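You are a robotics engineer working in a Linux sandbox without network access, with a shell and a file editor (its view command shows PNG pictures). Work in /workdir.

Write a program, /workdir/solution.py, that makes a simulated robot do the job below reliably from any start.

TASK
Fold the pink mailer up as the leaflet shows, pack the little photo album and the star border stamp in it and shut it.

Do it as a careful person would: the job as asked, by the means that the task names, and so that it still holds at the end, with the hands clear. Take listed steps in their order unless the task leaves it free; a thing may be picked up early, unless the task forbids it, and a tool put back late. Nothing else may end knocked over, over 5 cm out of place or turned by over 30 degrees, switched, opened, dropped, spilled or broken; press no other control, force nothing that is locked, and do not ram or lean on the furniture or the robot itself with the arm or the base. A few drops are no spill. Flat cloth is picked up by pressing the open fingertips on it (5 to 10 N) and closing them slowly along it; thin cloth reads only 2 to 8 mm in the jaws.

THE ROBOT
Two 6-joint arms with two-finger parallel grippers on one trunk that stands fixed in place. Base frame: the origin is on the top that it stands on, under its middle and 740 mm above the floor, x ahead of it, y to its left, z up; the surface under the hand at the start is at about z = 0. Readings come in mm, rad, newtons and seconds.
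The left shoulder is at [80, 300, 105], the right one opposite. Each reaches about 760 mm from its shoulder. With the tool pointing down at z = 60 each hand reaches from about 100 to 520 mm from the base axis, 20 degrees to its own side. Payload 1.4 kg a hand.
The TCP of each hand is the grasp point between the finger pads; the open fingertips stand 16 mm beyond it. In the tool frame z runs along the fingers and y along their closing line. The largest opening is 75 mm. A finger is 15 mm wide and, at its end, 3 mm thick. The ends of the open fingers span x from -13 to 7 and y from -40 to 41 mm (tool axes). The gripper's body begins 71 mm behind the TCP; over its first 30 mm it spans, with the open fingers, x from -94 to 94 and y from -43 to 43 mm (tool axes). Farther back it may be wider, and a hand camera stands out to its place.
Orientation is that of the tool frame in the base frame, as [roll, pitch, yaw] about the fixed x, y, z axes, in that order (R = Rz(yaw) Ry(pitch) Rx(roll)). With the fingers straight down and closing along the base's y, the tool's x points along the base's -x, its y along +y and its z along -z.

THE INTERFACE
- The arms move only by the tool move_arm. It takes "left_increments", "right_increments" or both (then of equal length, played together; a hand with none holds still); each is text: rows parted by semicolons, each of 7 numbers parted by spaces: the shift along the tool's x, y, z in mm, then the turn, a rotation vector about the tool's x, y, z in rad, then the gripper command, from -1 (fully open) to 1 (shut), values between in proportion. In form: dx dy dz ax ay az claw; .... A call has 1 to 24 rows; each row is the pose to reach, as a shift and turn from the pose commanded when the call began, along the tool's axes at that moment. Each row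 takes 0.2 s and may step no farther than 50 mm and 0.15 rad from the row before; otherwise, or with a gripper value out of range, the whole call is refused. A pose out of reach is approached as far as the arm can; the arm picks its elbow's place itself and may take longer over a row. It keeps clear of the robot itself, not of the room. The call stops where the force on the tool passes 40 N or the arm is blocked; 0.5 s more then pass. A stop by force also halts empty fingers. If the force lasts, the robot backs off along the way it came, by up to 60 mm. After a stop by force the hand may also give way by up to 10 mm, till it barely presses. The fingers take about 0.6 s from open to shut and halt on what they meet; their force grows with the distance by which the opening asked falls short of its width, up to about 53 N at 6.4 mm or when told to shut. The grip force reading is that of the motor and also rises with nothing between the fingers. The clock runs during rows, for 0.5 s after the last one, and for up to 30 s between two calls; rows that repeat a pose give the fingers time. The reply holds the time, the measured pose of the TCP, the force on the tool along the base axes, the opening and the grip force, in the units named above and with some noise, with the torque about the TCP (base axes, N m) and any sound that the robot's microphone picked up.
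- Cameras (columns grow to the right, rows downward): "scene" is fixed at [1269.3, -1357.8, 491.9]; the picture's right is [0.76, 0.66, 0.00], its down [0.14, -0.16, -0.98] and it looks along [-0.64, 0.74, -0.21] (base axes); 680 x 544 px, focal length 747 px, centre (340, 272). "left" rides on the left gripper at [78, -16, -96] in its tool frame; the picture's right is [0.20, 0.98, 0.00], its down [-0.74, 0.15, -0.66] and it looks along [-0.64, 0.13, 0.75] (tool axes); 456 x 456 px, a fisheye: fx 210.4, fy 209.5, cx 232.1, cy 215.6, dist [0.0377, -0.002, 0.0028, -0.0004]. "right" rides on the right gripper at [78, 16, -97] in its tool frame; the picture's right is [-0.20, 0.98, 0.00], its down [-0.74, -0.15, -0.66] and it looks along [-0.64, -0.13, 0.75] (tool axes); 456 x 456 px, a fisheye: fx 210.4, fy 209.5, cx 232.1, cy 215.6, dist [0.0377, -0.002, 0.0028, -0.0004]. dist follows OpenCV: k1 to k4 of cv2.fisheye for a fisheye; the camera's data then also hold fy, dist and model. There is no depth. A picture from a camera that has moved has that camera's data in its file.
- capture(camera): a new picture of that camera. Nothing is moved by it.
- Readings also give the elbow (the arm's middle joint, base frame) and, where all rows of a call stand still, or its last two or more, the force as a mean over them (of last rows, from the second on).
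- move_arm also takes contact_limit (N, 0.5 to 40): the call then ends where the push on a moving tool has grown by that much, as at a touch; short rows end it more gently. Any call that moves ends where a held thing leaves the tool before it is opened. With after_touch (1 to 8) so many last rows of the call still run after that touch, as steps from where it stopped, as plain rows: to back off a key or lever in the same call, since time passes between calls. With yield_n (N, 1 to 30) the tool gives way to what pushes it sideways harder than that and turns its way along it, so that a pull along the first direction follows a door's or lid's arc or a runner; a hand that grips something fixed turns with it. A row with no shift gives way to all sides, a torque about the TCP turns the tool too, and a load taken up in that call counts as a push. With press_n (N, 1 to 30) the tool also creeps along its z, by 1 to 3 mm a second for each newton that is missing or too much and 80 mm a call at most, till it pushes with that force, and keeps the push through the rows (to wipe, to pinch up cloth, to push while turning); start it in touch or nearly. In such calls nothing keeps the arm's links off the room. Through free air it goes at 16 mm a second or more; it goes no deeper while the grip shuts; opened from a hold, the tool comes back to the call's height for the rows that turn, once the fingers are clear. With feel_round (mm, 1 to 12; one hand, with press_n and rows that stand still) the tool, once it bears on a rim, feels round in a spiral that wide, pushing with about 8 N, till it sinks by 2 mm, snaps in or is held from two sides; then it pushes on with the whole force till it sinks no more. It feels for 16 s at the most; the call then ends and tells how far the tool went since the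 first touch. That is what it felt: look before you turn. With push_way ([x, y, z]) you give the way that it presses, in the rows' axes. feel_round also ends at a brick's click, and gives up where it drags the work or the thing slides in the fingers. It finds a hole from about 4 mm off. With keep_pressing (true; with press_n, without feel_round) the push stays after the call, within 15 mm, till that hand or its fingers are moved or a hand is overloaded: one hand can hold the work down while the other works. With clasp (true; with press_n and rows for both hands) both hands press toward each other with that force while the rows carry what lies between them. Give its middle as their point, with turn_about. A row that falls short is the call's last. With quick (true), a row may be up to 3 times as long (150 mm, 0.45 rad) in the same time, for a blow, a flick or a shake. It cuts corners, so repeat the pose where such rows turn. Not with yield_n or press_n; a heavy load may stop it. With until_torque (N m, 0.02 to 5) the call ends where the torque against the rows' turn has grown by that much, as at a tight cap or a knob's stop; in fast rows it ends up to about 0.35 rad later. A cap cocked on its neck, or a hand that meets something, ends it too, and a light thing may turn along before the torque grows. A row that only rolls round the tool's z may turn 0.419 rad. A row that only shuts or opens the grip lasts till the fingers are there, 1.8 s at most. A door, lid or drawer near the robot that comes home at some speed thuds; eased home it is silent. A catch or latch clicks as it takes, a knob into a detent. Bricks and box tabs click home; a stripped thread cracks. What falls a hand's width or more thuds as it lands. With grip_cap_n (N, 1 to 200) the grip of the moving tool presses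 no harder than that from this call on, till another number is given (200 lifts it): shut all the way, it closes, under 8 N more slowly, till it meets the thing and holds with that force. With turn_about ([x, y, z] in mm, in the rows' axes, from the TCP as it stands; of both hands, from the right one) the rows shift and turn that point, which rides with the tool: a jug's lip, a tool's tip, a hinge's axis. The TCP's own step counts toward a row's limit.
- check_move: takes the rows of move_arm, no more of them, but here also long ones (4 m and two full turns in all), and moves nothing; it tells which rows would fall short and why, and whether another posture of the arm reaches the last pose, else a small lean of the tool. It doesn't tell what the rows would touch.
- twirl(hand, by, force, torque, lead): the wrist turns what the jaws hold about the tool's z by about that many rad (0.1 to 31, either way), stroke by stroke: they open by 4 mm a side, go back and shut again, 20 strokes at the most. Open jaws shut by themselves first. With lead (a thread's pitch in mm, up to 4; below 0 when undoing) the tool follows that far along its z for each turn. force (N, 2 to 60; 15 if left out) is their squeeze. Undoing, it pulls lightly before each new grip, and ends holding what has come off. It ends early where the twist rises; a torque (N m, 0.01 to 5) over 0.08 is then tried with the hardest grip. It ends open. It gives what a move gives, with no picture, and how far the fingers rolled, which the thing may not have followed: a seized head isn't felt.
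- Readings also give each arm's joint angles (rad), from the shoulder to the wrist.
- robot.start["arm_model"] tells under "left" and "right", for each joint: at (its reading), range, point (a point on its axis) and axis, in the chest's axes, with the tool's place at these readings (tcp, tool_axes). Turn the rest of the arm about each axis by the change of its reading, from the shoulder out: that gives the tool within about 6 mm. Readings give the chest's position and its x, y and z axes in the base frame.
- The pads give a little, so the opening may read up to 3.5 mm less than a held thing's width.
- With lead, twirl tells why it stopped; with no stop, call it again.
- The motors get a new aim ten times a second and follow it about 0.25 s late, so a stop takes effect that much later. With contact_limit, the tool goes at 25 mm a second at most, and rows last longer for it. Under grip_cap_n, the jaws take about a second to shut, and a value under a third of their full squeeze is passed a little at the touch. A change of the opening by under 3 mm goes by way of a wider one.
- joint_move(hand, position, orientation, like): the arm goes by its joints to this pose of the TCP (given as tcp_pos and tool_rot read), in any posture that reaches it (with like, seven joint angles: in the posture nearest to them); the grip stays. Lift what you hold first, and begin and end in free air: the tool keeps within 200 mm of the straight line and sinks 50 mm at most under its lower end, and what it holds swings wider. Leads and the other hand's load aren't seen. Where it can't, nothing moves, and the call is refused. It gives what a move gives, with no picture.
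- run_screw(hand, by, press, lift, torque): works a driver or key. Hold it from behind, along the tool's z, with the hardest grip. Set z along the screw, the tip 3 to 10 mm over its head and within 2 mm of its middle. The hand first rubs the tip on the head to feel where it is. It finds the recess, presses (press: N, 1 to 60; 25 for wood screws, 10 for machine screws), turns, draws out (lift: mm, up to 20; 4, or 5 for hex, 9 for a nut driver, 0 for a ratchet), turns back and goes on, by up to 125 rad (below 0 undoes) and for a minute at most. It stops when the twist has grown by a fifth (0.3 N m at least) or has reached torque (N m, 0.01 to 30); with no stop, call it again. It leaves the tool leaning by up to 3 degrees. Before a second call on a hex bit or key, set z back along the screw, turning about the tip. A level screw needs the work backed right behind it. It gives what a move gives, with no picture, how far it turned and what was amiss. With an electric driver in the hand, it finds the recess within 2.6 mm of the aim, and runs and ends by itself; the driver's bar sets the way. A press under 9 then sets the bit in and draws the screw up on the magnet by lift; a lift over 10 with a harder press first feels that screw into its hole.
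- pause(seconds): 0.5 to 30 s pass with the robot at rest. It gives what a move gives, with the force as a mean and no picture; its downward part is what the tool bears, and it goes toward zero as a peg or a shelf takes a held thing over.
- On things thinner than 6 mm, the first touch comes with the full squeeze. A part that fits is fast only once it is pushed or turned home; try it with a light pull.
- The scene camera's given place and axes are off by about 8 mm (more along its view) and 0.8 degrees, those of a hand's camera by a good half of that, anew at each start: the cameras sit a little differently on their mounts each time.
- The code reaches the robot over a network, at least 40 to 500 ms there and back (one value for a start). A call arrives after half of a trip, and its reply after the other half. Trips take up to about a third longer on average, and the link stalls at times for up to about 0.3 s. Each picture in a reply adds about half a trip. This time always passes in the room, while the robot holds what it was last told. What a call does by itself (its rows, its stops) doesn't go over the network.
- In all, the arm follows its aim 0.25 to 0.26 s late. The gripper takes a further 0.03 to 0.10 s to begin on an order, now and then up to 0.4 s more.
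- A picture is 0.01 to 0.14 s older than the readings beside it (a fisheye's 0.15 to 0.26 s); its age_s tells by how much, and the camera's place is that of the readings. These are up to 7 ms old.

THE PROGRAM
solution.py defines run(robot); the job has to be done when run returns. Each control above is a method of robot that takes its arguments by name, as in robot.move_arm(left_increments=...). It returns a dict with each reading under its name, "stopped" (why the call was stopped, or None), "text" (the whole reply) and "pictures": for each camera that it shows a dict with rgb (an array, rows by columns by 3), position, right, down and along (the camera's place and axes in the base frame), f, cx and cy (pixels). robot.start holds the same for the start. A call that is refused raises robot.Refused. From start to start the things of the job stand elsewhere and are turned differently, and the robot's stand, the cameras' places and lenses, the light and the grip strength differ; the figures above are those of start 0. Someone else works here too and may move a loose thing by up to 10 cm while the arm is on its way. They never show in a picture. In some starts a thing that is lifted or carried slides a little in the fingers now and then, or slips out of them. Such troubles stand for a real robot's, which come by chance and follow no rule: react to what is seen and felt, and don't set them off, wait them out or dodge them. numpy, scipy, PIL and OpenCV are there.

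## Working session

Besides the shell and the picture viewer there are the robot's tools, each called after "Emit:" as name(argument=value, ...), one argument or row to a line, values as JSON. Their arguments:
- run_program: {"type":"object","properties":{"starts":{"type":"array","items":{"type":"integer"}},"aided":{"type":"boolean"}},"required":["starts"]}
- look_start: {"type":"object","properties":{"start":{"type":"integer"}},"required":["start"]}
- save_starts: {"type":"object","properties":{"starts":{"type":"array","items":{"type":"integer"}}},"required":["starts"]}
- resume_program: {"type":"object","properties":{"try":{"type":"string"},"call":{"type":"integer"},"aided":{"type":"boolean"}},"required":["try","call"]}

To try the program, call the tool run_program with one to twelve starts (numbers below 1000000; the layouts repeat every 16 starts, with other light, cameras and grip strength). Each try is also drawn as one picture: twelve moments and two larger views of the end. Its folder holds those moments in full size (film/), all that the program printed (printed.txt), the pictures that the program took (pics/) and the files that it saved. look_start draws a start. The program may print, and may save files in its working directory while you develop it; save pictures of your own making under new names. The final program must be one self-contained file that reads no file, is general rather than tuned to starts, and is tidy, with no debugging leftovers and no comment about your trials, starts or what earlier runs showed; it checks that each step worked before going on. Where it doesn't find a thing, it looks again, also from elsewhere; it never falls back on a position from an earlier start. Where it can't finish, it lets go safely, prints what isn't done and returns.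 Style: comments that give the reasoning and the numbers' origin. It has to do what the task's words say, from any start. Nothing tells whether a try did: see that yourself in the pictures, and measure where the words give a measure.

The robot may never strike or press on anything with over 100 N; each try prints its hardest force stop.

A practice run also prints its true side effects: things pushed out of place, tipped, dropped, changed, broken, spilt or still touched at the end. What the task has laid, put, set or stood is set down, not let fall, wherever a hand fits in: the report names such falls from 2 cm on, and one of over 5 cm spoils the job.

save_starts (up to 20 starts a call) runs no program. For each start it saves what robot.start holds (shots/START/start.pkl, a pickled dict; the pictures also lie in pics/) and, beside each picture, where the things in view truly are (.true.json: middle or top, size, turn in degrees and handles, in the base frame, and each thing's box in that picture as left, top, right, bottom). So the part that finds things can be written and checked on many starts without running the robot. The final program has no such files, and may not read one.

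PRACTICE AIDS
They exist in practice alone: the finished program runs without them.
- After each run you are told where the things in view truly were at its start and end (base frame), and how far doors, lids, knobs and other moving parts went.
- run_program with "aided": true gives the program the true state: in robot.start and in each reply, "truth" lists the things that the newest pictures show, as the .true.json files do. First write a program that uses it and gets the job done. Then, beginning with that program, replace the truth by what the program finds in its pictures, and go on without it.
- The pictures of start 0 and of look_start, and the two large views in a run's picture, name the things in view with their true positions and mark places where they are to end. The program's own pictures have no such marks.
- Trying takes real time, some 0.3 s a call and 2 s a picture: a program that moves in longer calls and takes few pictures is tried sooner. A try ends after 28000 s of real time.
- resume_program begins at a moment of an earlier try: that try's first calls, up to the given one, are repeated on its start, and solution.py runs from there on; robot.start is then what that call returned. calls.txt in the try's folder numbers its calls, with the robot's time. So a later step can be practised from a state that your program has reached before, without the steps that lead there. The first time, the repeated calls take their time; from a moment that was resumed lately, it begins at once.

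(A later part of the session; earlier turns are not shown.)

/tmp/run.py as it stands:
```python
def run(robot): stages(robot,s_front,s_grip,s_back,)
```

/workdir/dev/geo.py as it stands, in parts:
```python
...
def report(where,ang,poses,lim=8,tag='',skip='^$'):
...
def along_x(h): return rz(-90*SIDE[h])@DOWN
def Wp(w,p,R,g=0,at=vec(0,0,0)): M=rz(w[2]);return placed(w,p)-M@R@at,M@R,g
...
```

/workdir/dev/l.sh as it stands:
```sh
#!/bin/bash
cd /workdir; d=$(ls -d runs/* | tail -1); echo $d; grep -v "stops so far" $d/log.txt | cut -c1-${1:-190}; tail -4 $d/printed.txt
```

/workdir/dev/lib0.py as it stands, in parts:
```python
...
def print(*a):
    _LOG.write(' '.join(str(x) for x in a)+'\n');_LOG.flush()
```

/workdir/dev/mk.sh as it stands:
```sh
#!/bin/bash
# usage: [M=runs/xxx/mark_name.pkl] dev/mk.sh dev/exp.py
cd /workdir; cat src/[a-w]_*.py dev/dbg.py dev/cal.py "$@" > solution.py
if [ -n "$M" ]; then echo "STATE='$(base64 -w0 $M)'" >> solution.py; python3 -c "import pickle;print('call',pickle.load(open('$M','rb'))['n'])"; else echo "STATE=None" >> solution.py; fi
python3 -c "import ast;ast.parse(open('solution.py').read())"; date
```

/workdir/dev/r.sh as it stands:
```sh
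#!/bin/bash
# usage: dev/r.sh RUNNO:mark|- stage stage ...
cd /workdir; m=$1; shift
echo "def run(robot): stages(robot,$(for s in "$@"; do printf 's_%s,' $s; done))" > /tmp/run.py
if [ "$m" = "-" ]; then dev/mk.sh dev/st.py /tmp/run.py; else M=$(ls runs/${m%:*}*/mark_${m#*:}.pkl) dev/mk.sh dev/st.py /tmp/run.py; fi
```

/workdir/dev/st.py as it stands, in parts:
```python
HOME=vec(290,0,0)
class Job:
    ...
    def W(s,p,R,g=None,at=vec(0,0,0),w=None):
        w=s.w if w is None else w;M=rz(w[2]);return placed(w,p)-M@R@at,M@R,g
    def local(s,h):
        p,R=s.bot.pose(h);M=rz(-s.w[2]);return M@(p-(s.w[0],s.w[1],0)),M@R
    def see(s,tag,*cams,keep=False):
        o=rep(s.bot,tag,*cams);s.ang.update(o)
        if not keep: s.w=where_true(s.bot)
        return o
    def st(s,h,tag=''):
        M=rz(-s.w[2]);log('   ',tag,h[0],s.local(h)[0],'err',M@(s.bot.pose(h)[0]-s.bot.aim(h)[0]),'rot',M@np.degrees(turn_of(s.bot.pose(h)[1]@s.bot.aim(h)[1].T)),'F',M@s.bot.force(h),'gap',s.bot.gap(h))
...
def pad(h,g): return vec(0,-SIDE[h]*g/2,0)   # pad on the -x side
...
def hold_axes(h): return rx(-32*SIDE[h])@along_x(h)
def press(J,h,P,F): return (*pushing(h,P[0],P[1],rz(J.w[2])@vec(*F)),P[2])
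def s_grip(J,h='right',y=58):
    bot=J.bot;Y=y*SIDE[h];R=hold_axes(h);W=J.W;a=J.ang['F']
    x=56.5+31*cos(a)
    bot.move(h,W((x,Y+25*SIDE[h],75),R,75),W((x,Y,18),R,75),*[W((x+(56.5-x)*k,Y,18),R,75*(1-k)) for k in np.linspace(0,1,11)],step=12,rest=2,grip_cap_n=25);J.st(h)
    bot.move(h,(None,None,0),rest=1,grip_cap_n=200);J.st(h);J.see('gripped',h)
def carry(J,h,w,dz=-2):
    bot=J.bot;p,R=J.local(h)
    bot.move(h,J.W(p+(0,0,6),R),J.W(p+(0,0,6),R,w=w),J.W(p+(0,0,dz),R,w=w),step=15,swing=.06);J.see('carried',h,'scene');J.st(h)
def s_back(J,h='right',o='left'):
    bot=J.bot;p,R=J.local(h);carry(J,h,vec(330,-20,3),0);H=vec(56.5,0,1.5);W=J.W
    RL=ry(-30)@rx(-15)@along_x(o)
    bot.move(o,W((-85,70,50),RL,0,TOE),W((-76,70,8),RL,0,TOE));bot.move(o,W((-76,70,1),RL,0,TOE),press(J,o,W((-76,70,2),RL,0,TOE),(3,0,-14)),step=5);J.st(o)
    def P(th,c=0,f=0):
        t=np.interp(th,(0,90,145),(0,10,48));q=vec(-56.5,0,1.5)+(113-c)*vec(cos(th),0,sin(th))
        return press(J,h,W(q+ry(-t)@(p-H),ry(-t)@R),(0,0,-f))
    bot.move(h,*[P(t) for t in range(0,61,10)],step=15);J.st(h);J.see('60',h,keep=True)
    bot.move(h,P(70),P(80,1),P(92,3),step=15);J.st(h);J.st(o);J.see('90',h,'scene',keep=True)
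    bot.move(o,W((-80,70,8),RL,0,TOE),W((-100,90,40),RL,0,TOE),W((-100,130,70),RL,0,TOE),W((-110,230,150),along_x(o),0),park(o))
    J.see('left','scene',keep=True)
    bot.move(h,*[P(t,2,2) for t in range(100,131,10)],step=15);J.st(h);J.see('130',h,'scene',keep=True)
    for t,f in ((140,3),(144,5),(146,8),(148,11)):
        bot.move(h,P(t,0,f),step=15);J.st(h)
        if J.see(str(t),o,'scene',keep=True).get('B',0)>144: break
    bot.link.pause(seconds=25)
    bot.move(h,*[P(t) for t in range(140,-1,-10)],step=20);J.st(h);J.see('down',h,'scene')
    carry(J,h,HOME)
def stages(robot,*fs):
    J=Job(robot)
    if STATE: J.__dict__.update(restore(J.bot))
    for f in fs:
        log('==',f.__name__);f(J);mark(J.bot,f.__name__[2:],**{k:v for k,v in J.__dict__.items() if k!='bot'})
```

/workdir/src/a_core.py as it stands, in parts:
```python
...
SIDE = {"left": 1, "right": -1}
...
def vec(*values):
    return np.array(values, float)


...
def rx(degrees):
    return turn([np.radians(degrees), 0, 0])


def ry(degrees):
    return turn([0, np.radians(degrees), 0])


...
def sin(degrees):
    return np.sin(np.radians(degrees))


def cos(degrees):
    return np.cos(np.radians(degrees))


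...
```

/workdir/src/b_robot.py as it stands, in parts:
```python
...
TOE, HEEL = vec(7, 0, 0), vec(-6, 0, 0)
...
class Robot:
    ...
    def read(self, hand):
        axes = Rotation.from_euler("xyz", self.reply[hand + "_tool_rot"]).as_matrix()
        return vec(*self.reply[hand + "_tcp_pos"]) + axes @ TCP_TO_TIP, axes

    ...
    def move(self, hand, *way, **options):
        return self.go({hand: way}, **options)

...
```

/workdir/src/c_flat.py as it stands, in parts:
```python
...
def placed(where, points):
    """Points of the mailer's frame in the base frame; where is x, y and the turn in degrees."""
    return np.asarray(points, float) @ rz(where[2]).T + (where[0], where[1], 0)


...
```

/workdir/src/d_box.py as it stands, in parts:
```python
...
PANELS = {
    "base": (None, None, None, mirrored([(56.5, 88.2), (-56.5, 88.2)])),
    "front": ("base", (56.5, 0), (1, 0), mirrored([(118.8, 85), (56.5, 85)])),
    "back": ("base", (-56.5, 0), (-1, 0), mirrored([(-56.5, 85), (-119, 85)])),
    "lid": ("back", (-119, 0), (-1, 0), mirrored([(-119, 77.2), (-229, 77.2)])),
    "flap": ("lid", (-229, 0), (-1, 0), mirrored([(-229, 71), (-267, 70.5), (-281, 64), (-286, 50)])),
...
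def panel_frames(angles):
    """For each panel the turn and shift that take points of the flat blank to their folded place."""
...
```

View /workdir/leaf.png

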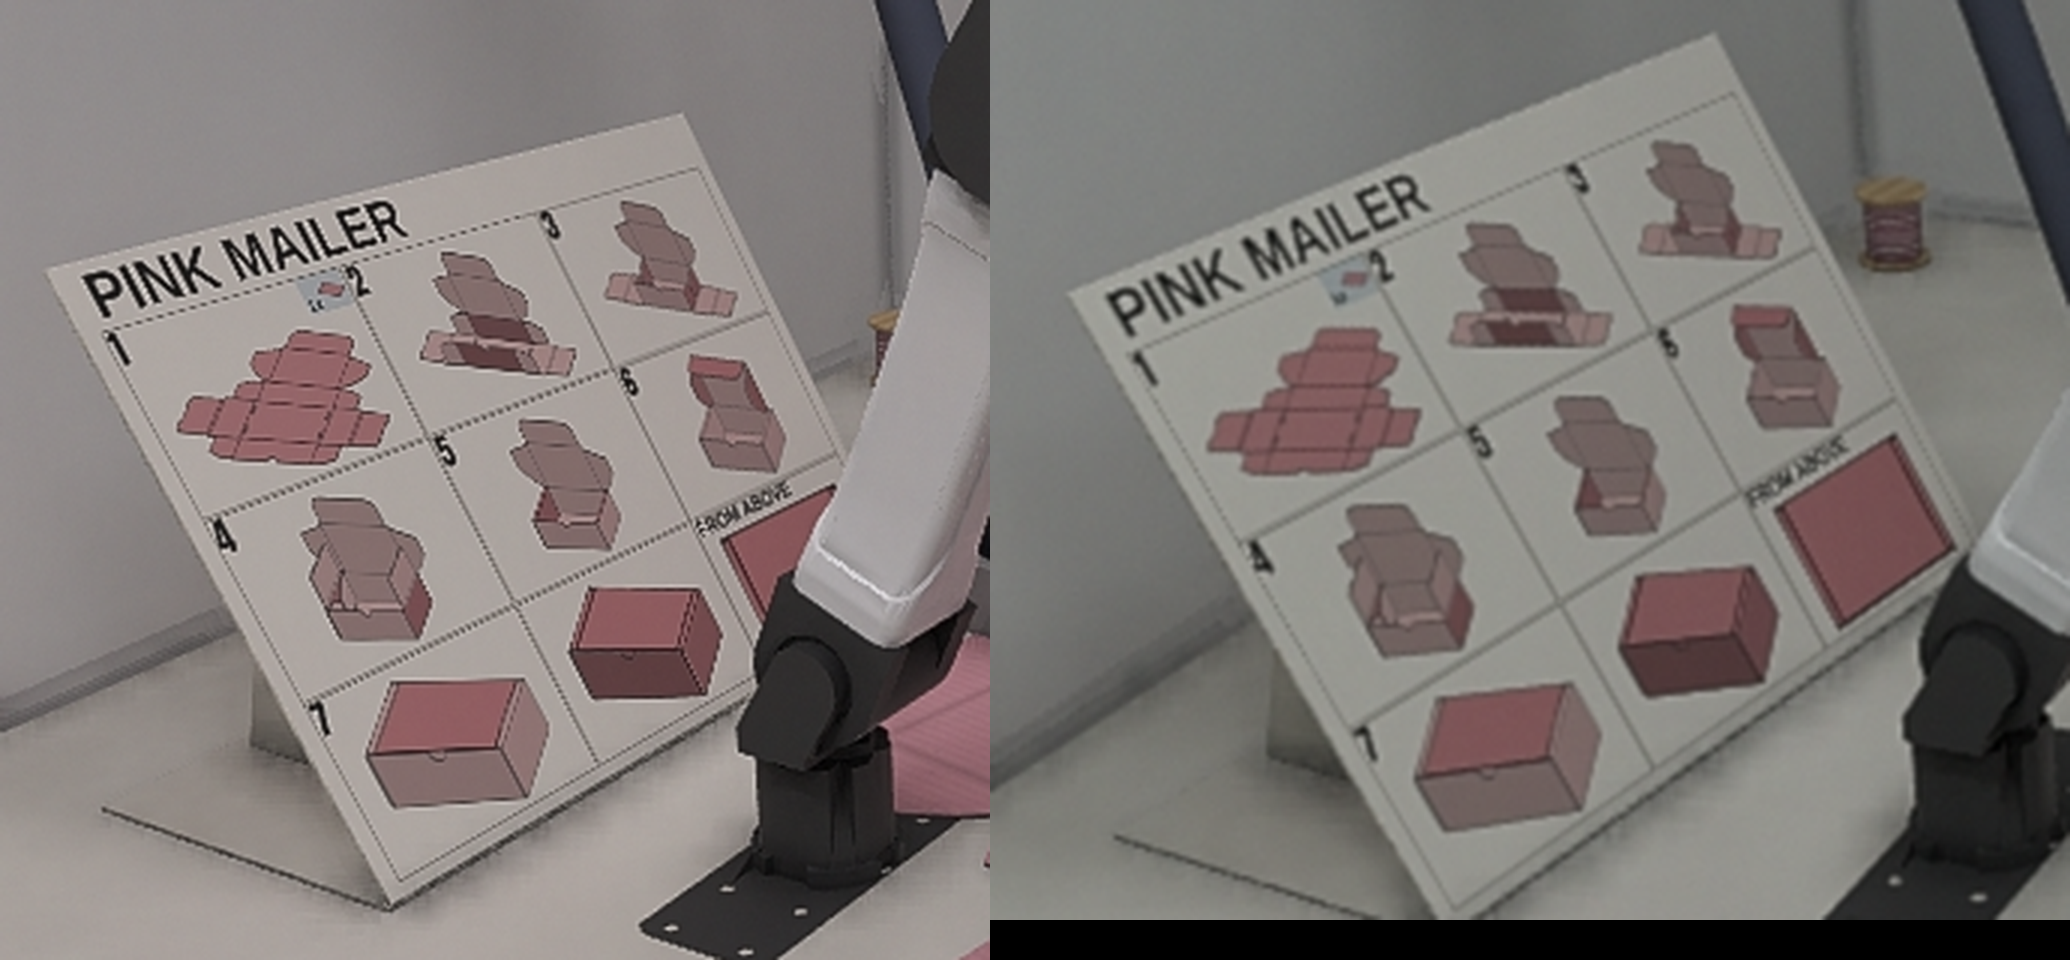

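```bash
cd /workdir; dev/l.sh; ls runs/023_start11 runs/023_start11/film; cat shots/11/pics/000_scene.true.json | head -c 3000
```

```text
runs/023_start11
== s_front
[53] look box=224,-24,2,-22,0
     r [ 86.7 -40.6  -1.2] err [ 0.2 -0.6  7.5] rot [-0.1 -0.3 -0.1] F [ 1.3  3.  20.8] gap 75.1
     r [ 86.3 -40.6  -1.1] err [-0.2 -0.6  7.7] rot [ 0.1 -0.2 -0.1] F [ 1.9  3.5 18.6] gap 66.0
     r [ 81.9 -40.2  11.4] err [-0.6 -0.2  6.5] rot [ 0.2 -0.1  0.1] F [-3.7  0.9 17.1] gap 52.1
[57] rolled F=5 box=226,-25,2,-22,0
[60] look F=5 box=227,-26,2,-22,0
     r [ 87.  -40.6  -1.1] err [ 0.6 -0.6  7.6] rot [-0.  -0.3 -0.1] F [-0.3  3.  18.7] gap 74.7
     r [ 86.9 -40.8  -1.1] err [ 0.5 -0.7  7.7] rot [-0.  -0.2 -0.1] F [ 0.9  2.2 17.2] gap 66.7
     r [ 68.4 -40.9  24.8] err [ 3.7 -0.9  5.8] rot [-1.  -1.3  0.4] F [-0.  -2.1  2.1] gap 45.4
[64] rolled F=10 box=232,-28,2,-22,0
[67] look F=10 box=229,-27,2,-22,0
     r [ 87.1 -40.3  -1.3] err [ 0.7 -0.2  7.4] rot [-0.2 -0.3 -0.2] F [-0.6  1.  15.7] gap 74.9
     r [ 86.  -40.3  -1.3] err [-0.5 -0.3  7.5] rot [ 0.1 -0.2 -0. ] F [ 1.1  2.2 19.3] gap 65.1
     r [ 71.5 -40.   32.6] err [ 6.9 -0.  13.6] rot [-1.4 -3.5  1.1] F [-0.4 -2.2  8. ] gap 53.1
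[71] rolled F=68 box=232,-31,2,-20,0
[75] look F=37 box=231,-31,2,-20,0
MARK front 75
== s_grip
     r [ 58.6 -51.4  24.1] err [2.1 6.6 6.2] rot [ 1.8 -0.1 -0.6] F [-1.2 -4.5 13.5] gap 28.6
     r [ 39.2 -43.   30.5] err [-17.3  15.   12.6] rot [4.8 5.4 0.8] F [-2.9 -5.1 23.1] gap 2.6
[78] gripped F=83 box=210,-14,2,-17,0
MARK grip 78
== s_back
[81] carried F=81 box=327,-14,2,2,1
     r [ 62.7 -57.9  32.8] err [-3.   2.2  2.3] rot [ 0.6  1.1 -0.3] F [-0.2 -0.3  1.7] gap 2.6
     l [-76.3  64.8   5.8] err [ 13.4 -10.3  14.8] rot [-1.7 -4.7  0.1] F [-7.   0.6 18.7] gap 0.0
     r [  9.  -54.  127.5] err [ 7.   1.1 -1.2] rot [-0.1 -2.   0.7] F [ 3.9  0.3 -0.9] gap 2.6
[85] 60 B=55 F=38 box=304,-16,48,2,55 fe+=1 out+=2
     r [-42.5 -52.9 146. ] err [18.2  2.2  5.2] rot [ 0.1 -4.8  0.3] F [ 4.4 -0.8  3.8] gap 2.6
     l [-76.3  64.5   5.8] err [ 13.4 -10.6  14.8] rot [-1.8 -4.7  0.1] F [-4.9  0.7 19.2] gap 0.0
[88] 90 B=79 F=22 box=281,-17,57,1,79 fe+=1 out+=2
[90] left B=48 F=42 box=242,-20,61,0,54 fe+=1
     r [-140.4  -56.1  112.7] err [3.3 2.8 4.8] rot [ 0.8 -1.  -0.2] F [0.7 0.3 2.7] gap 2.6
[93] 130 B=42 F=80 box=166,-27,40,2,43 fe+=1
     r [-156.2  -56.6   99.9] err [6.3 3.1 8. ] rot [ 1.3 -1.9 -0.6] F [0.9 1.  3.5] gap 2.6
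[96] 140 B=36 F=94 box=153,-29,35,2,36 fe+=1
     r [-164.5  -58.2   90.3] err [5.7 3.8 9.4] rot [ 1.7 -1.7 -0.9] F [ 3.2 -0.6  3.4] gap 2.6
[99] 144 B=31 F=102 box=145,-31,31,1,31 fe+=1
     r [-170.1  -60.5   81.4] err [ 5.3  5.4 10.1] rot [ 2.4 -1.4 -1.2] F [ 2.8 -0.2  2.7] gap 2.6
[102] 146 B=27 F=106 box=138,-33,27,1,26 fe+=1
     r [-174.5  -62.6   73.2] err [ 5.7  7.6 10.9] rot [ 3.6 -1.4 -1.9] F [0.6 0.7 3.1] gap 2.6
[105] 148 B=22 F=110 L=-1 box=132,-35,22,0,21 fe+=1
     r [ 60.5 -54.1  30.9] err [-1.5  1.1  0.4] rot [ 0.2  0.5 -0. ] F [-0.6 -0.3  3. ] gap 2.6
[110] down B=9 F=83 box=326,-10,2,1,0 fe+=1
[113] carried B=9 F=84 box=293,-3,2,0,0 fe+=1
     r [ 60.5 -54.3  31.9] err [ 1.2 -0.3  3.1] rot [ 0.2 -0.5  0.3] F [ 2.5 -1.2  8.6] gap 2.6
MARK back 113
runs/023_start11:
calls.txt
film
film.png
joints.txt
log.txt
mark_back.pkl
mark_front.pkl
mark_grip.pkl
pics
printed.txt
solution.py
v053.pkl
v053_look_r.png
v057.pkl
v057_rolled_r.png
v060.pkl
v060_look_r.png
v064.pkl
v064_rolled_r.png
v067.pkl
v067_look_r.png
v071.pkl
v071_rolled_r.png
v075.pkl
v075_look_r.png
v078.pkl
v078_gripped_r.png
v080.pkl
v080_carried_r.png
v081.pkl
v081_carried_s.png
v085.pkl
v085_60_r.png
v087.pkl
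v087_90_r.png
v088.pkl
v088_90_s.png
v090.pkl
v090_left_s.png
v092.pkl
v092_130_r.png
v093.pkl
v093_130_s.png
v095.pkl
v095_140_l.png
v096.pkl
v096_140_s.png
v098.pkl
v098_144_l.png
v099.pkl
v099_144_s.png
v101.pkl
v101_146_l.png
v102.pkl
v102_146_s.png
v104.pkl
v104_148_l.png
v105.pkl
v105_148_s.png
v109.pkl
v109_down_r.png
v110.pkl
v110_down_s.png
v112.pkl
v112_carried_r.png
v113.pkl
v113_carried_s.png

runs/023_start11/film:
00_64s.png
01_78s.png
02_91s.png
03_107s.png
04_129s.png
05_143s.png
06_146s.png
07_154s.png
08_157s.png
09_159s.png
10_192s.png
11_195s.png
{"time_s": 0.0, "things": [{"name": "pink mailer", "centre": [224.0, -24.0, 2.0], "size": [176.0, 113.0, 3.0], "yaw": 68.0, "tilt": 0, "foot_top_z": [0.0, 3.0], "box": [277, 316, 393, 354]}, {"name": "little photo album", "centre": [201.0, -413.0, 10.0], "size": [121.0, 52.0, 20.0], "yaw": 134.0, "tilt": 0, "foot_top_z": [0.0, 20.0], "box": [79, 373, 152, 431]}, {"name": "pink mailer inside", "top": [220.0, -22.0, 3.0], "size": [132.0, 86.0], "yaw": 68.0}, {"name": "star border stamp", "centre": [283.0, 299.0, 11.0], "size": [100.0, 40.0, 21.0], "yaw": 151.0, "tilt": 0, "foot_top_z": [0.0, 21.0], "box": [443, 285, 483, 309]}, {"name": "pink mailer right inner wall", "centre": [295.0, 151.0, 2.0], "handles": [[304.0, 173.0, 2.0]], "moves": "turns", "axis": [0.93, -0.38, 0.0], "pivot": [284.0, 123.0, 2.0], "now": 0.0, "shut_open": [90.0, 0.0], "box": [398, 309, 453, 332]}, {"name": "pink mailer right wall top", "centre": [282.0, 120.0, 2.0], "moves": "turns", "axis": [0.93, -0.38, 0.0], "pivot": [281.0, 116.0, 2.0], "now": 0.0, "shut_open": [90.0, 0.0], "box": [394, 312, 426, 333]}, {"name": "pink mailer right outer wall", "centre": [269.0, 87.0, 2.0], "moves": "turns", "axis": [0.93, -0.38, 0.0], "pivot": [257.0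, 58.0, 2.0], "now": -0.0, "shut_open": [90.0, 0.0], "box": [365, 312, 424, 338]}, {"name": "pink mailer right front ear", "centre": [345.0, 45.0, 2.0], "handles": [[349.0, 65.0, 2.0]], "moves": "turns", "axis": [0.93, -0.38, 0.0], "pivot": [338.0, 21.0, 2.0], "now": -0.0, "shut_open": [90.0, 0.0], "box": [392, 334, 430, 352]}, {"name": "pink mailer right back ear", "centre": [185.0, 111.0, 2.0], "handles": [[196.0, 127.0, 2.0]], "moves": "turns", "axis": [0.93, -0.38, 0.0], "pivot": [174.0, 89.0, 2.0], "now": 0.0, "shut_open": [90.0, 0.0], "box": [350, 305, 385, 316]}, {"name": "pink mailer left inner wall", "centre": [152.0, -199.0, 2.0], "handles": [[143.0, -220.0, 2.0]], "moves": "turns", "axis": [-0.93, 0.38, 0.0], "pivot": [164.0, -170.0, 2.0], "now": 0.0, "shut_open": [90.0, 0.0], "box": [205, 335, 256, 366]}, {"name": "pink mailer left wall top", "centre": [165.0, -167.0, 2.0], "moves": "turns", "axis": [-0.93, 0.38, 0.0], "pivot": [166.0, -164.0, 2.0], "now": 0.0, "shut_open": [90.0, 0.0], "box": [240, 335, 260, 360]}, {"name": "pink mailer left front ear", "centre": [262.0, -158.0, 2.0], "handles": [[251.0, -175.0, 2.0]], "moves": "turns", "axis": [-0.93, 0.38, 0.0], "pivot": [274.0, -136.0, 2.0], "now": -0.0, "shut_open": [90.0, 0.0], "box": [270, 353, 313, 371]}, {"name": "pink mailer right lid wing", "centre": [100.0, 135.0, 2.0], "handles": [[98.0, 161.0, 2.0]], "moves": "turns", "axis": [0.93, -0.38, 0.0], "pivot": [93.0, 113.0, 2.0], "now": 0.0, "shut_open": [90.0, 0.0], "box": [328, 291, 360, 307]}, {"name": "pink mailer left outer wall", "centre": [178.0, -135.0, 2.0], "moves": "turns", "axis": [-0.93, 0.38, 0.0], "pivot": [190.0, -105.0, 2.0], "now": -0.0, "shut_open": [90.0, 0.0], "box": [242, 329, 298, 361]}, {"name": "
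```

```bash
cd /workdir; cat dev/mont.py; python3 - <<'E'
import cv2,numpy as np
ims=[cv2.imread('runs/023_start11/'+f)[200:400,200:480] for f in ('v088_90_s.png','v105_148_s.png','v110_down_s.png','v113_carried_s.png')]
ims=[cv2.resize(i,None,fx=2.5,fy=2.5,interpolation=cv2.INTER_CUBIC) for i in ims]
cv2.imwrite('m.png',np.vstack([np.hstack(ims[:2]),np.hstack(ims[2:])]))
E
```

```text
import sys,cv2,numpy as np,os
out=sys.argv[1];cols=int(sys.argv[2]);sc=float(sys.argv[3]);fs=sys.argv[4:]
ims=[]
for f in fs:
    im=cv2.imread(f);im=cv2.resize(im,None,fx=sc,fy=sc,interpolation=cv2.INTER_CUBIC if sc>1 else cv2.INTER_AREA)
    im=(255*(im/255.)**.7).astype('u1');cv2.putText(im,os.path.basename(f)[:-4],(4,16),0,.55,(0,255,255),1);ims.append(im)
h=max(i.shape[0] for i in ims);w=max(i.shape[1] for i in ims)
W=np.zeros((h*-(-len(ims)//cols),w*cols,3),'u1')
for k,i in enumerate(ims): W[k//cols*h:k//cols*h+i.shape[0],k%cols*w:k%cols*w+i.shape[1]]=i
cv2.imwrite(out,W)
```

View /workdir/m.png

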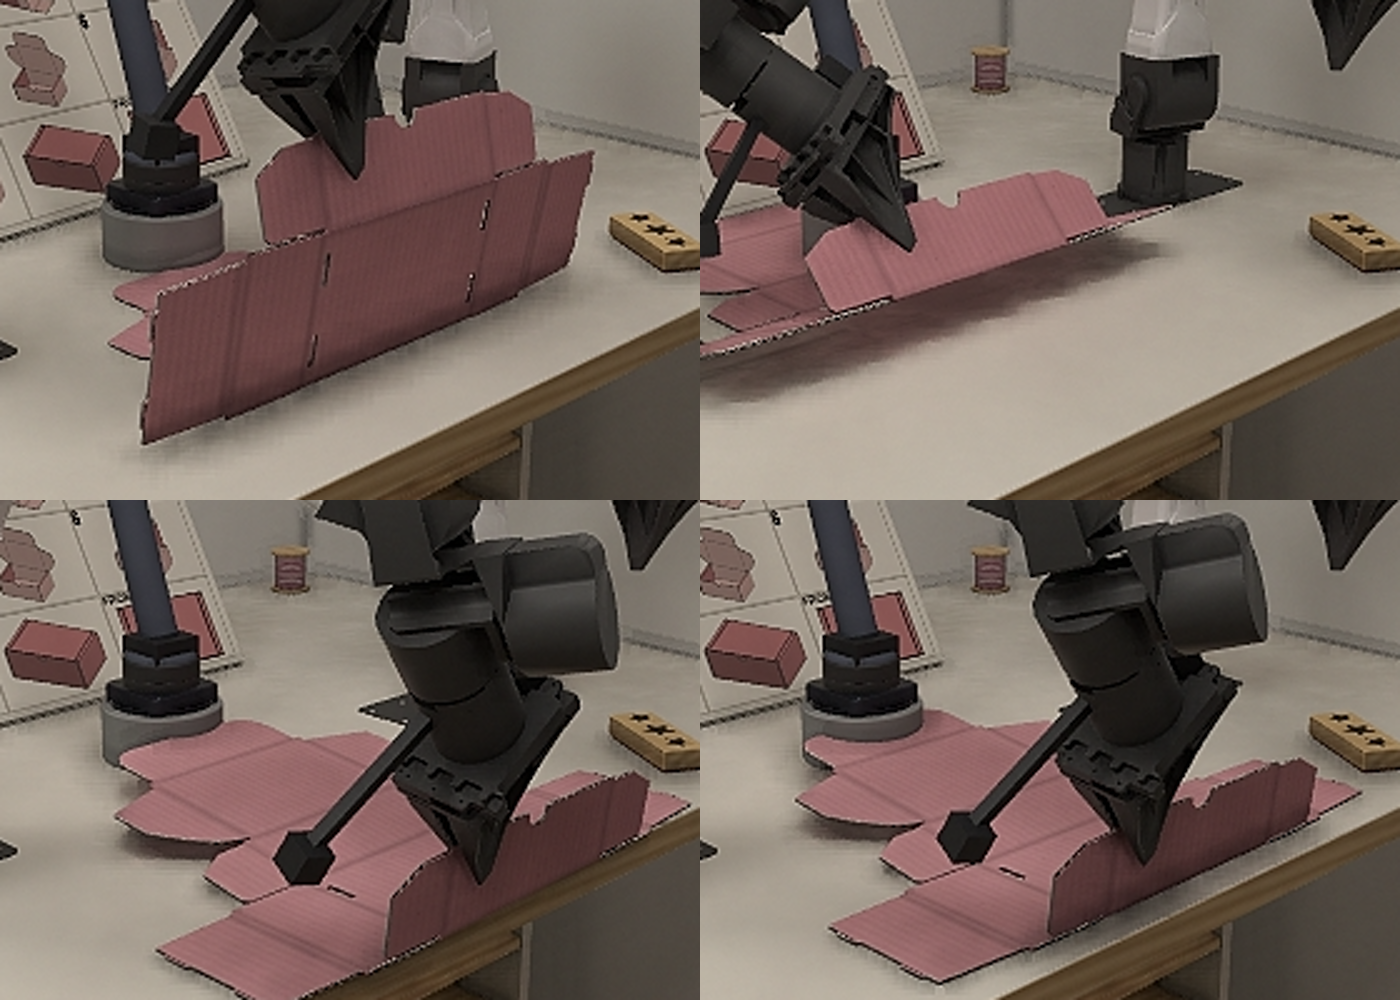

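```bash
cd /workdir; cat > /tmp/p1.py <<'E'
exec(open('/workdir/dev/geo.py').read())
H=vec(56.5,0,1.5);p=vec(56.5,-58,20);R=rx(32)@along_x('right')
for w in (vec(330,-20,3),vec(320,0,0),vec(320,-30,-10)):
  print(w)
  RL=ry(-30)@rx(-18)@along_x('left')
  for th in (80,90,100,110,125,145,155):
    t=np.interp(th,(0,90,145),(0,10,48));q=vec(-56.5,0,1.5)+113*vec(cos(th),0,sin(th))
    P=Wp(w,q+ry(-t)@(p-H),ry(-t)@R,3)
    poses={'right':P}
    if th<=110: poses['left']=Wp(w,(-80,72,3),RL,0,TOE)
    # card slabs: rotate base about back hinge
    ang={'back':th,'front':90-th+t}
    B={}
    for n,(A,b) in panel_frames(ang).items():
        c=np.array([(x,y,z) for z in(0,3) for x,y in PANELS[n][3]])@A.T+b
        c=(c-vec(-56.5,0,1.5))@ry(-th).T+vec(-56.5,0,1.5);B[n]=placed(w,c)
    slabs=lambda w,a:dict(B)
    report(w,ang,poses,8,str(th),'r.fin.*front|l.fin.*back')
E
python3 /tmp/p1.py
```

```text
[330. -20.   3.]
80 r.fin+1/fear- 0 r.arm+1/front -0 r.arm+1/fear- 1 r.fin-1/fear- 0 r.arm-1/front -0 r.arm-1/fear- 1 | arms j5/body 40 wr 253
90 r.fin+1/fear- 0 r.arm+1/front -0 r.arm+1/fear- 1 r.fin-1/fear- -0 r.arm-1/front 0 r.arm-1/fear- 1 | arms j5/body 33 wr 245
100 r.fin+1/fear- -0 r.arm+1/front -0 r.arm+1/fear- 1 r.fin-1/fear- -0 r.arm-1/front 0 r.arm-1/fear- 1 l.body/base 2 l.body/outer+ 1 | arms j5/body 19 wr 231
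110 r.fin+1/fear- 0 r.arm+1/front -0 r.arm+1/fear- 1 r.fin-1/fear- 0 r.arm-1/front -0 r.arm-1/fear- 1 l.body/base -13 l.body/front -7 l.body/fear+ 7 l.body/outer+ -13 | arms j5/body 7 wr 221
125 r.fin+1/fear- 0 r.arm+1/front -0 r.arm+1/fear- 1 r.fin-1/fear- 0 r.arm-1/front 0 r.arm-1/fear- 1
145 r.fin+1/fear- 0 r.arm+1/front -0 r.arm+1/fear- 1 r.fin-1/fear- 0 r.arm-1/front 0 r.arm-1/fear- 1
155 r.fin+1/fear- -0 r.arm+1/front 0 r.arm+1/fear- 1 r.fin-1/fear- 0 r.arm-1/front -0 r.arm-1/fear- 1
[320.   0.   0.]
80 r.fin+1/fear- 0 r.arm+1/front 0 r.arm+1/fear- 1 r.fin-1/fear- 0 r.arm-1/front -0 r.arm-1/fear- 1 | arms j5/body 41 wr 253
90 r.fin+1/fear- 0 r.arm+1/front -0 r.arm+1/fear- 1 r.fin-1/fear- -0 r.arm-1/front -0 r.arm-1/fear- 1 | arms j5/body 34 wr 245
100 r.fin+1/fear- 0 r.arm+1/front -0 r.arm+1/fear- 1 r.fin-1/fear- -0 r.arm-1/front 0 r.arm-1/fear- 1 l.body/base 2 l.body/outer+ 1 | arms j5/body 18 wr 231
110 r.fin+1/fear- 0 r.arm+1/front 0 r.arm+1/fear- 1 r.fin-1/fear- -0 r.arm-1/front -0 r.arm-1/fear- 1 l.body/base -13 l.body/front -7 l.body/fear+ 7 l.body/outer+ -13 | arms j5/body 8 wr 221
125 r.fin+1/fear- -0 r.arm+1/front 0 r.arm+1/fear- 1 r.fin-1/fear- -0 r.arm-1/front 0 r.arm-1/fear- 1
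145 r.fin+1/fear- -0 r.arm+1/front -0 r.arm+1/fear- 1 r.fin-1/fear- 0 r.arm-1/front 0 r.arm-1/fear- 1
155 r.fin+1/fear- -0 r.arm+1/front 0 r.arm+1/fear- 1 r.fin-1/fear- 0 r.arm-1/front 0 r.arm-1/fear- 1
[320. -30. -10.]
80 r.fin+1/fear- -0 r.arm+1/front -0 r.arm+1/fear- 1 r.fin-1/fear- -0 r.arm-1/front 0 r.arm-1/fear- 1 | arms body/arm+1 42 wr 253
90 r.fin+1/fear- 0 r.arm+1/front 0 r.arm+1/fear- 1 r.fin-1/fear- -0 r.arm-1/front -0 r.arm-1/fear- 1 | arms j5/body 34 wr 245
100 r.fin+1/fear- -0 r.arm+1/front -0 r.arm+1/fear- 1 r.fin-1/fear- -0 r.arm-1/front 0 r.arm-1/fear- 1 l.body/base 2 l.body/outer+ 1 | arms j5/body 15 wr 231
110 r.fin+1/fear- 0 r.arm+1/front 0 r.arm+1/fear- 1 r.fin-1/fear- 0 r.arm-1/front 0 r.arm-1/fear- 1 l.body/base -13 l.body/front -7 l.body/fear+ 7 l.body/outer+ -13 | arms j5/arm+1 9 wr 221
125 r.fin+1/fear- -0 r.arm+1/front -0 r.arm+1/fear- 1 r.fin-1/fear- -0 r.arm-1/front 0 r.arm-1/fear- 1
145 r.fin+1/fear- -0 r.arm+1/front -0 r.arm+1/fear- 1 r.fin-1/fear- 0 r.arm-1/front 0 r.arm-1/fear- 1 r.j5/pole -7
155 r.fin+1/fear- 0 r.arm+1/front 0 r.arm+1/fear- 1 r.fin-1/fear- -0 r.arm-1/front -0 r.arm-1/fear- 1 r.body/mast 7 r.j5/pole -16
```

```bash
cd /workdir; python3 - <<'E'
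s=open('dev/st.py').read()
a=s.index('def s_grip');b=s.index('def stages')
new='''def s_grip(J,h='right',y=58):
    bot=J.bot;Y=y*SIDE[h];R=hold_axes(h);W=J.W;a=J.ang['F'];lean=np.interp(a,(35,60),(20,0))
    def P(k):
        g=75*(1-k)+3*k;return W((53+2*k,Y,17),ry(lean*(1-k))@R,g,pad(h,g))
    bot.move(h,W((62,Y+25*SIDE[h],80),ry(lean)@R,75,pad(h,75)),*[P(k) for k in np.linspace(0,1,11)],step=12,rest=2,grip_cap_n=25);J.st(h)
    bot.move(h,(None,None,0),rest=1,grip_cap_n=200);J.st(h);J.see('gripped',h)
def carry(J,h,w,dz=-2):
    bot=J.bot;p,R=J.local(h)
    bot.move(h,J.W(p+(0,0,6),R),J.W(p+(0,0,6),R,w=w),J.W(p+(0,0,dz),R,w=w),step=15,swing=.06);J.see('carried',h,'scene');J.st(h)
def s_back(J,h='right',o='left'):
    bot=J.bot;p,R=J.local(h);carry(J,h,vec(330,-20,3),0);H=vec(56.5,0,1.5);W=J.W
    RL=ry(-30)@rx(-18)@along_x(o)
    bot.move(o,W((-88,72,50),RL,0,TOE),W((-80,72,8),RL,0,TOE));bot.move(o,W((-80,72,1),RL,0,TOE),press(J,o,W((-80,72,2),RL,0,TOE),(3,0,-14)),step=5);J.st(o)
    def P(th,c=0,f=0):
        t=np.interp(th,(0,90,145),(0,12,48));u=vec(cos(th),0,sin(th));q=vec(-56.5,0,1.5)+113*u
        return press(J,h,W(q+ry(-t)@(p-H),ry(-t)@R),-c*u+f*vec(-u[2],0,u[0]))
    bot.move(h,*[P(t,0,2) for t in range(0,61,10)],P(70,2,2.5),P(80,4,3),P(95,6,3),step=15);J.st(h);J.st(o);J.see('95','scene',keep=True)
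    bot.move(o,W((-84,72,8),RL,0,TOE),W((-110,95,30),RL,0,TOE),W((-115,150,60),RL,0,TOE),W((-110,250,150),along_x(o),0))
    J.see('left','scene',keep=True);J.st(h)
    bot.move(h,*[P(t,5,3) for t in range(100,131,10)],step=15);J.st(h);J.see('130','scene',keep=True)
    for t,f in ((138,5),(142,7),(145,9),(148,12)):
        bot.move(h,P(t,2,f),step=15);J.st(h)
        if J.see(str(t),o,'scene',keep=True).get('B',0)>144: break
    bot.link.pause(seconds=25)
    bot.move(h,*[P(t) for t in range(140,-1,-10)],step=20);J.st(h);J.see('down',h,'scene')
    carry(J,h,HOME)
'''
open('dev/st.py','w').write(s[:a]+new+s[b:])
E
dev/r.sh 023:front grip back
```

```text
call 75
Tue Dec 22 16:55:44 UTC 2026
```

Emit:
resume_program(
  try="023_start11",
  call=75,
  aided=true,
)

```text
start 11: the program ran to its end; ended at 195 s after 34 calls; force stops 0; side effects: swap box front is still touched; picture: runs/024_start11/film.png
truly, at the start (base frame, mm): pink mailer middle [224.0, -24.0, 2.0], turned 68.0 degrees; little photo album middle [201.0, -413.0, 10.0], turned 134.0 degrees; pink mailer inside top [220.0, -22.0, 3.0], turned 68.0 degrees; star border stamp middle [283.0, 299.0, 11.0], turned 151.0 degrees; pink mailer right inner wall middle [295.0, 151.0, 2.0], turned to 0.0 degrees (shut 90.0, open 0.0); pink mailer right wall top middle [282.0, 120.0, 2.0], turned to 0.0 degrees (shut 90.0, open 0.0); pink mailer right outer wall middle [269.0, 87.0, 2.0], turned to -0.0 degrees (shut 90.0, open 0.0); pink mailer right front ear middle [345.0, 45.0, 2.0], turned to -0.0 degrees (shut 90.0, open 0.0); pink mailer right back ear middle [185.0, 111.0, 2.0], turned to 0.0 degrees (shut 90.0, open 0.0); pink mailer left inner wall middle [152.0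, -199.0, 2.0], turned to 0.0 degrees (shut 90.0, open 0.0); pink mailer left wall top middle [165.0, -167.0, 2.0], turned to 0.0 degrees (shut 90.0, open 0.0); pink mailer left front ear middle [262.0, -158.0, 2.0], turned to -0.0 degrees (shut 90.0, open 0.0); pink mailer right lid wing middle [100.0, 135.0, 2.0], turned to 0.0 degrees (shut 90.0, open 0.0); pink mailer left outer wall middle [178.0, -135.0, 2.0], turned to -0.0 degrees (shut 90.0, open 0.0); pink mailer front wall middle [305.0, -57.0, 2.0], turned to 0.0 degrees (shut 90.0, open 0.0); pink mailer back wall middle [142.0, 10.0, 2.0], turned to -0.0 degrees (shut 90.0, open 0.0)
truly, at the end (base frame, mm): pink mailer middle [290.0, -2.0, 3.0], turned 90.0 degrees; little photo album middle [201.0, -413.0, 10.0], turned 134.0 degrees; pink mailer inside top [286.0, -2.0, 5.0], turned 90.0 degrees; star border stamp middle [283.0, 299.0, 11.0], turned 151.0 degrees; pink mailer left front ear middle [348.0, -112.0, 35.0], turned to 0.4 degrees (shut 90.0, open 0.0); pink mailer front wall middle [349.0, -2.0, 36.0], turned to 83.4 degrees (shut 90.0, open 0.0); pink mailer left outer wall middle [289.0, -122.0, 3.0], turned to 0.5 degrees (shut 90.0, open 0.0); pink mailer left wall top middle [289.0, -157.0, 4.0], turned to -0.0 degrees (shut 90.0, open 0.0); pink mailer left back ear middle [222.0, -111.0, 30.0], turned to 0.1 degrees (shut 90.0, open 0.0); pink mailer right lid wing middle [203.0, 99.0, 115.0], turned to 0.6 degrees (shut 90.0, open 0.0); pink mailer back wall middle [222.0, -1.0, 31.0], turned to 69.9 degrees (shut 90.0, open 0.0); pink mailer left inner wall middle [289.0, -191.0, 4.0], turned to -0.0 degrees (shut 90.0, open 0.0); pink mailer left lid wing middle [202.0, -102.0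, 115.0], turned to 0.7 degrees (shut 90.0, open 0.0); pink mailer right front ear middle [349.0, 108.0, 35.0], turned to 0.9 degrees (shut 90.0, open 0.0); pink mailer lid middle [202.0, -1.0, 114.0], turned to 13.6 degrees (shut 90.0, open 0.0); pink mailer right back ear middle [223.0, 108.0, 30.0], turned to 1.4 degrees (shut 90.0, open 0.0)
truly, parts that move: pink mailer right inner wall turns from 90 (shut) to 0 (open) degrees: 0 at the start, 0 to 0 on the way, -0 at the end; pink mailer right wall top turns from 90 (shut) to 0 (open) degrees: 0 at the start, -0.1 to 0 on the way, -0.1 at the end; pink mailer right outer wall turns from 90 (shut) to 0 (open) degrees: -0 at the start, -0 to 1.4 on the way, 1.4 at the end; pink mailer right front ear turns from 90 (shut) to 0 (open) degrees: -0 at the start, -0 to 0.9 on the way, 0.9 at the end; pink mailer right back ear turns from 90 (shut) to 0 (open) degrees: 0 at the start, 0 to 1.4 on the way, 1.4 at the end; pink mailer left inner wall turns from 90 (shut) to 0 (open) degrees: 0 at the start, 0 to 0 on the way, -0 at the end; pink mailer left wall top turns from 90 (shut) to 0 (open) degrees: 0 at the start, 0 to 0 on the way, -0 at the end; pink mailer left front ear turns from 90 (shut) to 0 (open) degrees: -0 at the start, -0 to 0.4 on the way, 0.4 at the end
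```

```bash
cd /workdir; dev/l.sh
```

```text
runs/024_start11
== s_grip
     r [ 51.1 -53.3  22.4] err [-5.4  4.7  5.5] rot [ 1.7  2.2 -0.6] F [-1.1 -2.8 12.7] gap 21.9
     r [ 48.4 -49.1  23.5] err [-8.1  8.9  6.6] rot [2.8 2.8 0.2] F [-1.  -2.5 12.3] gap 2.7
[78] gripped F=85 box=220,-23,2,-18,0
MARK grip 78
== s_back
[81] carried B=2 F=83 box=328,-14,3,2,2
     r [ 59.9 -59.5  24.6] err [-2.4  0.4  1.2] rot [ 0.4  0.8 -0.7] F [0.1 0.4 2.7] gap 2.4
     l [-79.6  66.    6.3] err [ 14.5 -14.4  16. ] rot [-3.5 -4.7  0.4] F [-4.6 -0.2 18.5] gap 0.1
     r [-64.3 -53.6 136.4] err [23.4 13.2 12.6] rot [ 3.  -6.1  0.9] F [3.7 1.3 6.9] gap 2.5
     l [-79.5  65.7   6.3] err [ 14.6 -14.7  16. ] rot [-3.6 -4.7  0.3] F [-3.3  0.1 16.9] gap 0.1
[85] 95 B=91 F=14 box=272,-17,58,1,91 out+=1
[87] left B=91 F=14 box=272,-17,58,1,91 out+=1
     r [-64.5 -53.6 136.4] err [23.2 13.2 12.6] rot [ 3.  -6.1  0.9] F [2.4 0.9 8.1] gap 2.7
     r [-141.2  -50.5  110. ] err [ 4.4 15.1 14.7] rot [ 4.  -1.7  0.8] F [-2.6 -0.4  7.5] gap 2.7
[89] 130 B=129 F=-3 box=240,-18,46,1,129
     r [-156.1  -49.9   97.1] err [ 5.8 11.  14.7] rot [ 3.4 -2.4 -0.1] F [-1.9  0.3  9. ] gap 2.7
[92] 138 B=137 F=-7 L=1 box=235,-18,40,2,139 out-=-2
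     r [-160.5  -49.8   93.5] err [10.2 11.6 21.7] rot [ 3.9 -4.  -0.6] F [-3.6 -2.9 15. ] gap 2.6
[95] 142 B=138 F=-5 L=2 box=234,-18,40,2,140 out-=-3
     r [-164.3  -47.9   89.8] err [13.2 13.9 27. ] rot [ 5.1 -5.  -1. ] F [-4.6 -4.6 16.5] gap 2.7
[98] 145 B=139 F=-6 L=4 be-=-1 box=234,-18,40,1,144 out-=-4
     r [-176.9  -45.5   75.3] err [ 8.6 18.8 23.3] rot [ 5.5 -3.6 -0.5] F [-3.5 -0.6 10.7] gap 2.6
[101] 148 B=140 F=-34 L=27 be-=-5 box=227,-15,43,2,167 out-=-2
     r [ 59.9 -52.   26.3] err [0.4 2.9 2.9] rot [ 0.7  0.1 -0.5] F [-1.2  0.2  1.6] gap 2.7
[106] down B=70 F=82 L=14 be+=1 box=330,-6,5,1,3
[109] carried B=70 F=83 L=14 be+=1 box=290,-2,3,0,2
     r [ 58.4 -55.8  24.7] err [-0.3  1.2  0.4] rot [0.2 0.3 0.1] F [0.7 0.  1.2] gap 2.7
MARK back 109
```

```bash
cd /workdir; cat >> dev/st.py <<'E'
def s_x1(J,o='left'):
    bot=J.bot;W=J.W
    def P(b,y=85,g=75):
        M=ry(b-90);return W(vec(-56.5,0,1.5)+M@vec(18,y,135),M@rx(-62)@along_x(o),g)
    bot.move(o,P(70,190),P(70));J.see('fork','scene',keep=True)
    for b,t in ((105,5),(120,5),(132,1),(132,20)):
        bot.move(o,P(b));J.see('push','scene',keep=True);bot.link.pause(seconds=t)
        bot.move(o,P(80));J.see('free','scene',keep=True);bot.link.pause(seconds=8);J.see('later','scene',keep=True)
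    bot.move(o,P(45));J.see('pull','scene',keep=True);bot.move(o,P(72));J.see('free','scene',keep=True)
    bot.move(o,P(72,190))
E
dev/r.sh 024:back x1
```

```text
call 109
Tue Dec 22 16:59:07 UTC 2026
```

Emit:
resume_program(
  try="024_start11",
  call=109,
  aided=true,
)

```text
start 11: the program crashed; ended at 195 s after 1 calls; force stops 0; side effects: swap box front is still touched; picture: runs/025_start11/film.png
truly, at the start (base frame, mm): pink mailer middle [224.0, -24.0, 2.0], turned 68.0 degrees; little photo album middle [201.0, -413.0, 10.0], turned 134.0 degrees; pink mailer inside top [220.0, -22.0, 3.0], turned 68.0 degrees; star border stamp middle [283.0, 299.0, 11.0], turned 151.0 degrees; pink mailer right inner wall middle [295.0, 151.0, 2.0], turned to 0.0 degrees (shut 90.0, open 0.0); pink mailer right wall top middle [282.0, 120.0, 2.0], turned to 0.0 degrees (shut 90.0, open 0.0); pink mailer right outer wall middle [269.0, 87.0, 2.0], turned to -0.0 degrees (shut 90.0, open 0.0); pink mailer right front ear middle [345.0, 45.0, 2.0], turned to -0.0 degrees (shut 90.0, open 0.0); pink mailer right back ear middle [185.0, 111.0, 2.0], turned to 0.0 degrees (shut 90.0, open 0.0); pink mailer left inner wall middle [152.0, -199.0, 2.0], turned to 0.0 degrees (shut 90.0, open 0.0); pink mailer left wall top middle [165.0, -167.0, 2.0], turned to 0.0 degrees (shut 90.0, open 0.0); pink mailer left front ear middle [262.0, -158.0, 2.0], turned to -0.0 degrees (shut 90.0, open 0.0); pink mailer right lid wing middle [100.0, 135.0, 2.0], turned to 0.0 degrees (shut 90.0, open 0.0); pink mailer left outer wall middle [178.0, -135.0, 2.0], turned to -0.0 degrees (shut 90.0, open 0.0); pink mailer front wall middle [305.0,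 -57.0, 2.0], turned to 0.0 degrees (shut 90.0, open 0.0); pink mailer back wall middle [142.0, 10.0, 2.0], turned to -0.0 degrees (shut 90.0, open 0.0)
truly, at the end (base frame, mm): pink mailer middle [290.0, -2.0, 3.0], turned 90.0 degrees; little photo album middle [201.0, -413.0, 10.0], turned 134.0 degrees; pink mailer inside top [286.0, -2.0, 5.0], turned 90.0 degrees; star border stamp middle [283.0, 299.0, 11.0], turned 151.0 degrees; pink mailer left front ear middle [348.0, -112.0, 35.0], turned to 0.4 degrees (shut 90.0, open 0.0); pink mailer front wall middle [349.0, -2.0, 36.0], turned to 83.4 degrees (shut 90.0, open 0.0); pink mailer left outer wall middle [289.0, -122.0, 3.0], turned to 0.5 degrees (shut 90.0, open 0.0); pink mailer left wall top middle [289.0, -157.0, 4.0], turned to -0.0 degrees (shut 90.0, open 0.0); pink mailer left back ear middle [222.0, -111.0, 30.0], turned to 0.1 degrees (shut 90.0, open 0.0); pink mailer right lid wing middle [203.0, 99.0, 115.0], turned to 0.6 degrees (shut 90.0, open 0.0); pink mailer back wall middle [222.0, -1.0, 31.0], turned to 69.9 degrees (shut 90.0, open 0.0); pink mailer left inner wall middle [289.0, -191.0, 4.0], turned to -0.0 degrees (shut 90.0, open 0.0); pink mailer left lid wing middle [202.0, -102.0, 115.0], turned to 0.7 degrees (shut 90.0, open 0.0); pink mailer right front ear middle [349.0, 108.0, 35.0], turned to 0.9 degrees (shut 90.0, open 0.0); pink mailer lid middle [202.0, -1.0, 114.0], turned to 13.6 degrees (shut 90.0, open 0.0); pink mailer right back ear middle [223.0, 108.0, 30.0], turned to 1.4 degrees (shut 90.0, open 0.0)
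truly, parts that move: pink mailer right inner wall turns from 90 (shut) to 0 (open) degrees: 0 at the start, 0 to 0 on the way, -0 at the end; pink mailer right wall top turns from 90 (shut) to 0 (open) degrees: 0 at the start, -0.1 to 0 on the way, -0.1 at the end; pink mailer right outer wall turns from 90 (shut) to 0 (open) degrees: -0 at the start, -0 to 1.4 on the way, 1.4 at the end; pink mailer right front ear turns from 90 (shut) to 0 (open) degrees: -0 at the start, -0 to 0.9 on the way, 0.9 at the end; pink mailer right back ear turns from 90 (shut) to 0 (open) degrees: 0 at the start, 0 to 1.4 on the way, 1.4 at the end; pink mailer left inner wall turns from 90 (shut) to 0 (open) degrees: 0 at the start, 0 to 0 on the way, -0 at the end; pink mailer left wall top turns from 90 (shut) to 0 (open) degrees: 0 at the start, 0 to 0 on the way, -0 at the end; pink mailer left front ear turns from 90 (shut) to 0 (open) degrees: -0 at the start, -0 to 0.4 on the way, 0.4 at the end
Traceback (most recent call last):
  File "solution.py", line 621, in run
    def run(robot): stages(robot,s_x1,)
                    ~~~~~~^^^^^^^^^^^^^
  File "solution.py", line 610, in stages
    log('==',f.__name__);f(J);mark(J.bot,f.__name__[2:],**{k:v for k,v in J.__dict__.items() if k!='bot'})
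                         ~^^^
  File "solution.py", line 615, in s_x1
    bot.move(o,P(70,190),P(70));J.see('fork','scene',keep=True)
    ~~~~~~~~^^^^^^^^^^^^^^^^^^^
  File "solution.py", line 263, in move
    return self.go({hand: way}, **options)
           ~~~~~~~^^^^^^^^^^^^^^^^^^^^^^^^
  File "solution.py", line 239, in go
    if not self.play({hand: own[first:first + 24] for hand, own in rows.items()}, options):
           ~~~~~~~~~^^^^^^^^^^^^^^^^^^^^^^^^^^^^^^^^^^^^^^^^^^^^^^^^^^^^^^^^^^^^^^^^^^^^^^
  File "solution.py", line 501, in _play2
    ok=_play(s,rows,options)
  File "solution.py", line 254, in play
    self.reply = self.link.move_arm(**texts, **options)
                 ~~~~~~~~~~~~~~~~~~^^^^^^^^^^^^^^^^^^^^
  File "solution.py", line 472, in f
    s.n+=1;r=getattr(s._r,k)(**a)
             ~~~~~~~~~~~~~~~^^^^^
Refused: row 10 steps farther than a row can; nothing moved
```

```bash
cd /workdir; dev/l.sh
```

```text
runs/025_start11
== s_x1
           ~~~~~~~~~~~~^^
Refused: row 10 steps farther than a row can; nothing moved
```

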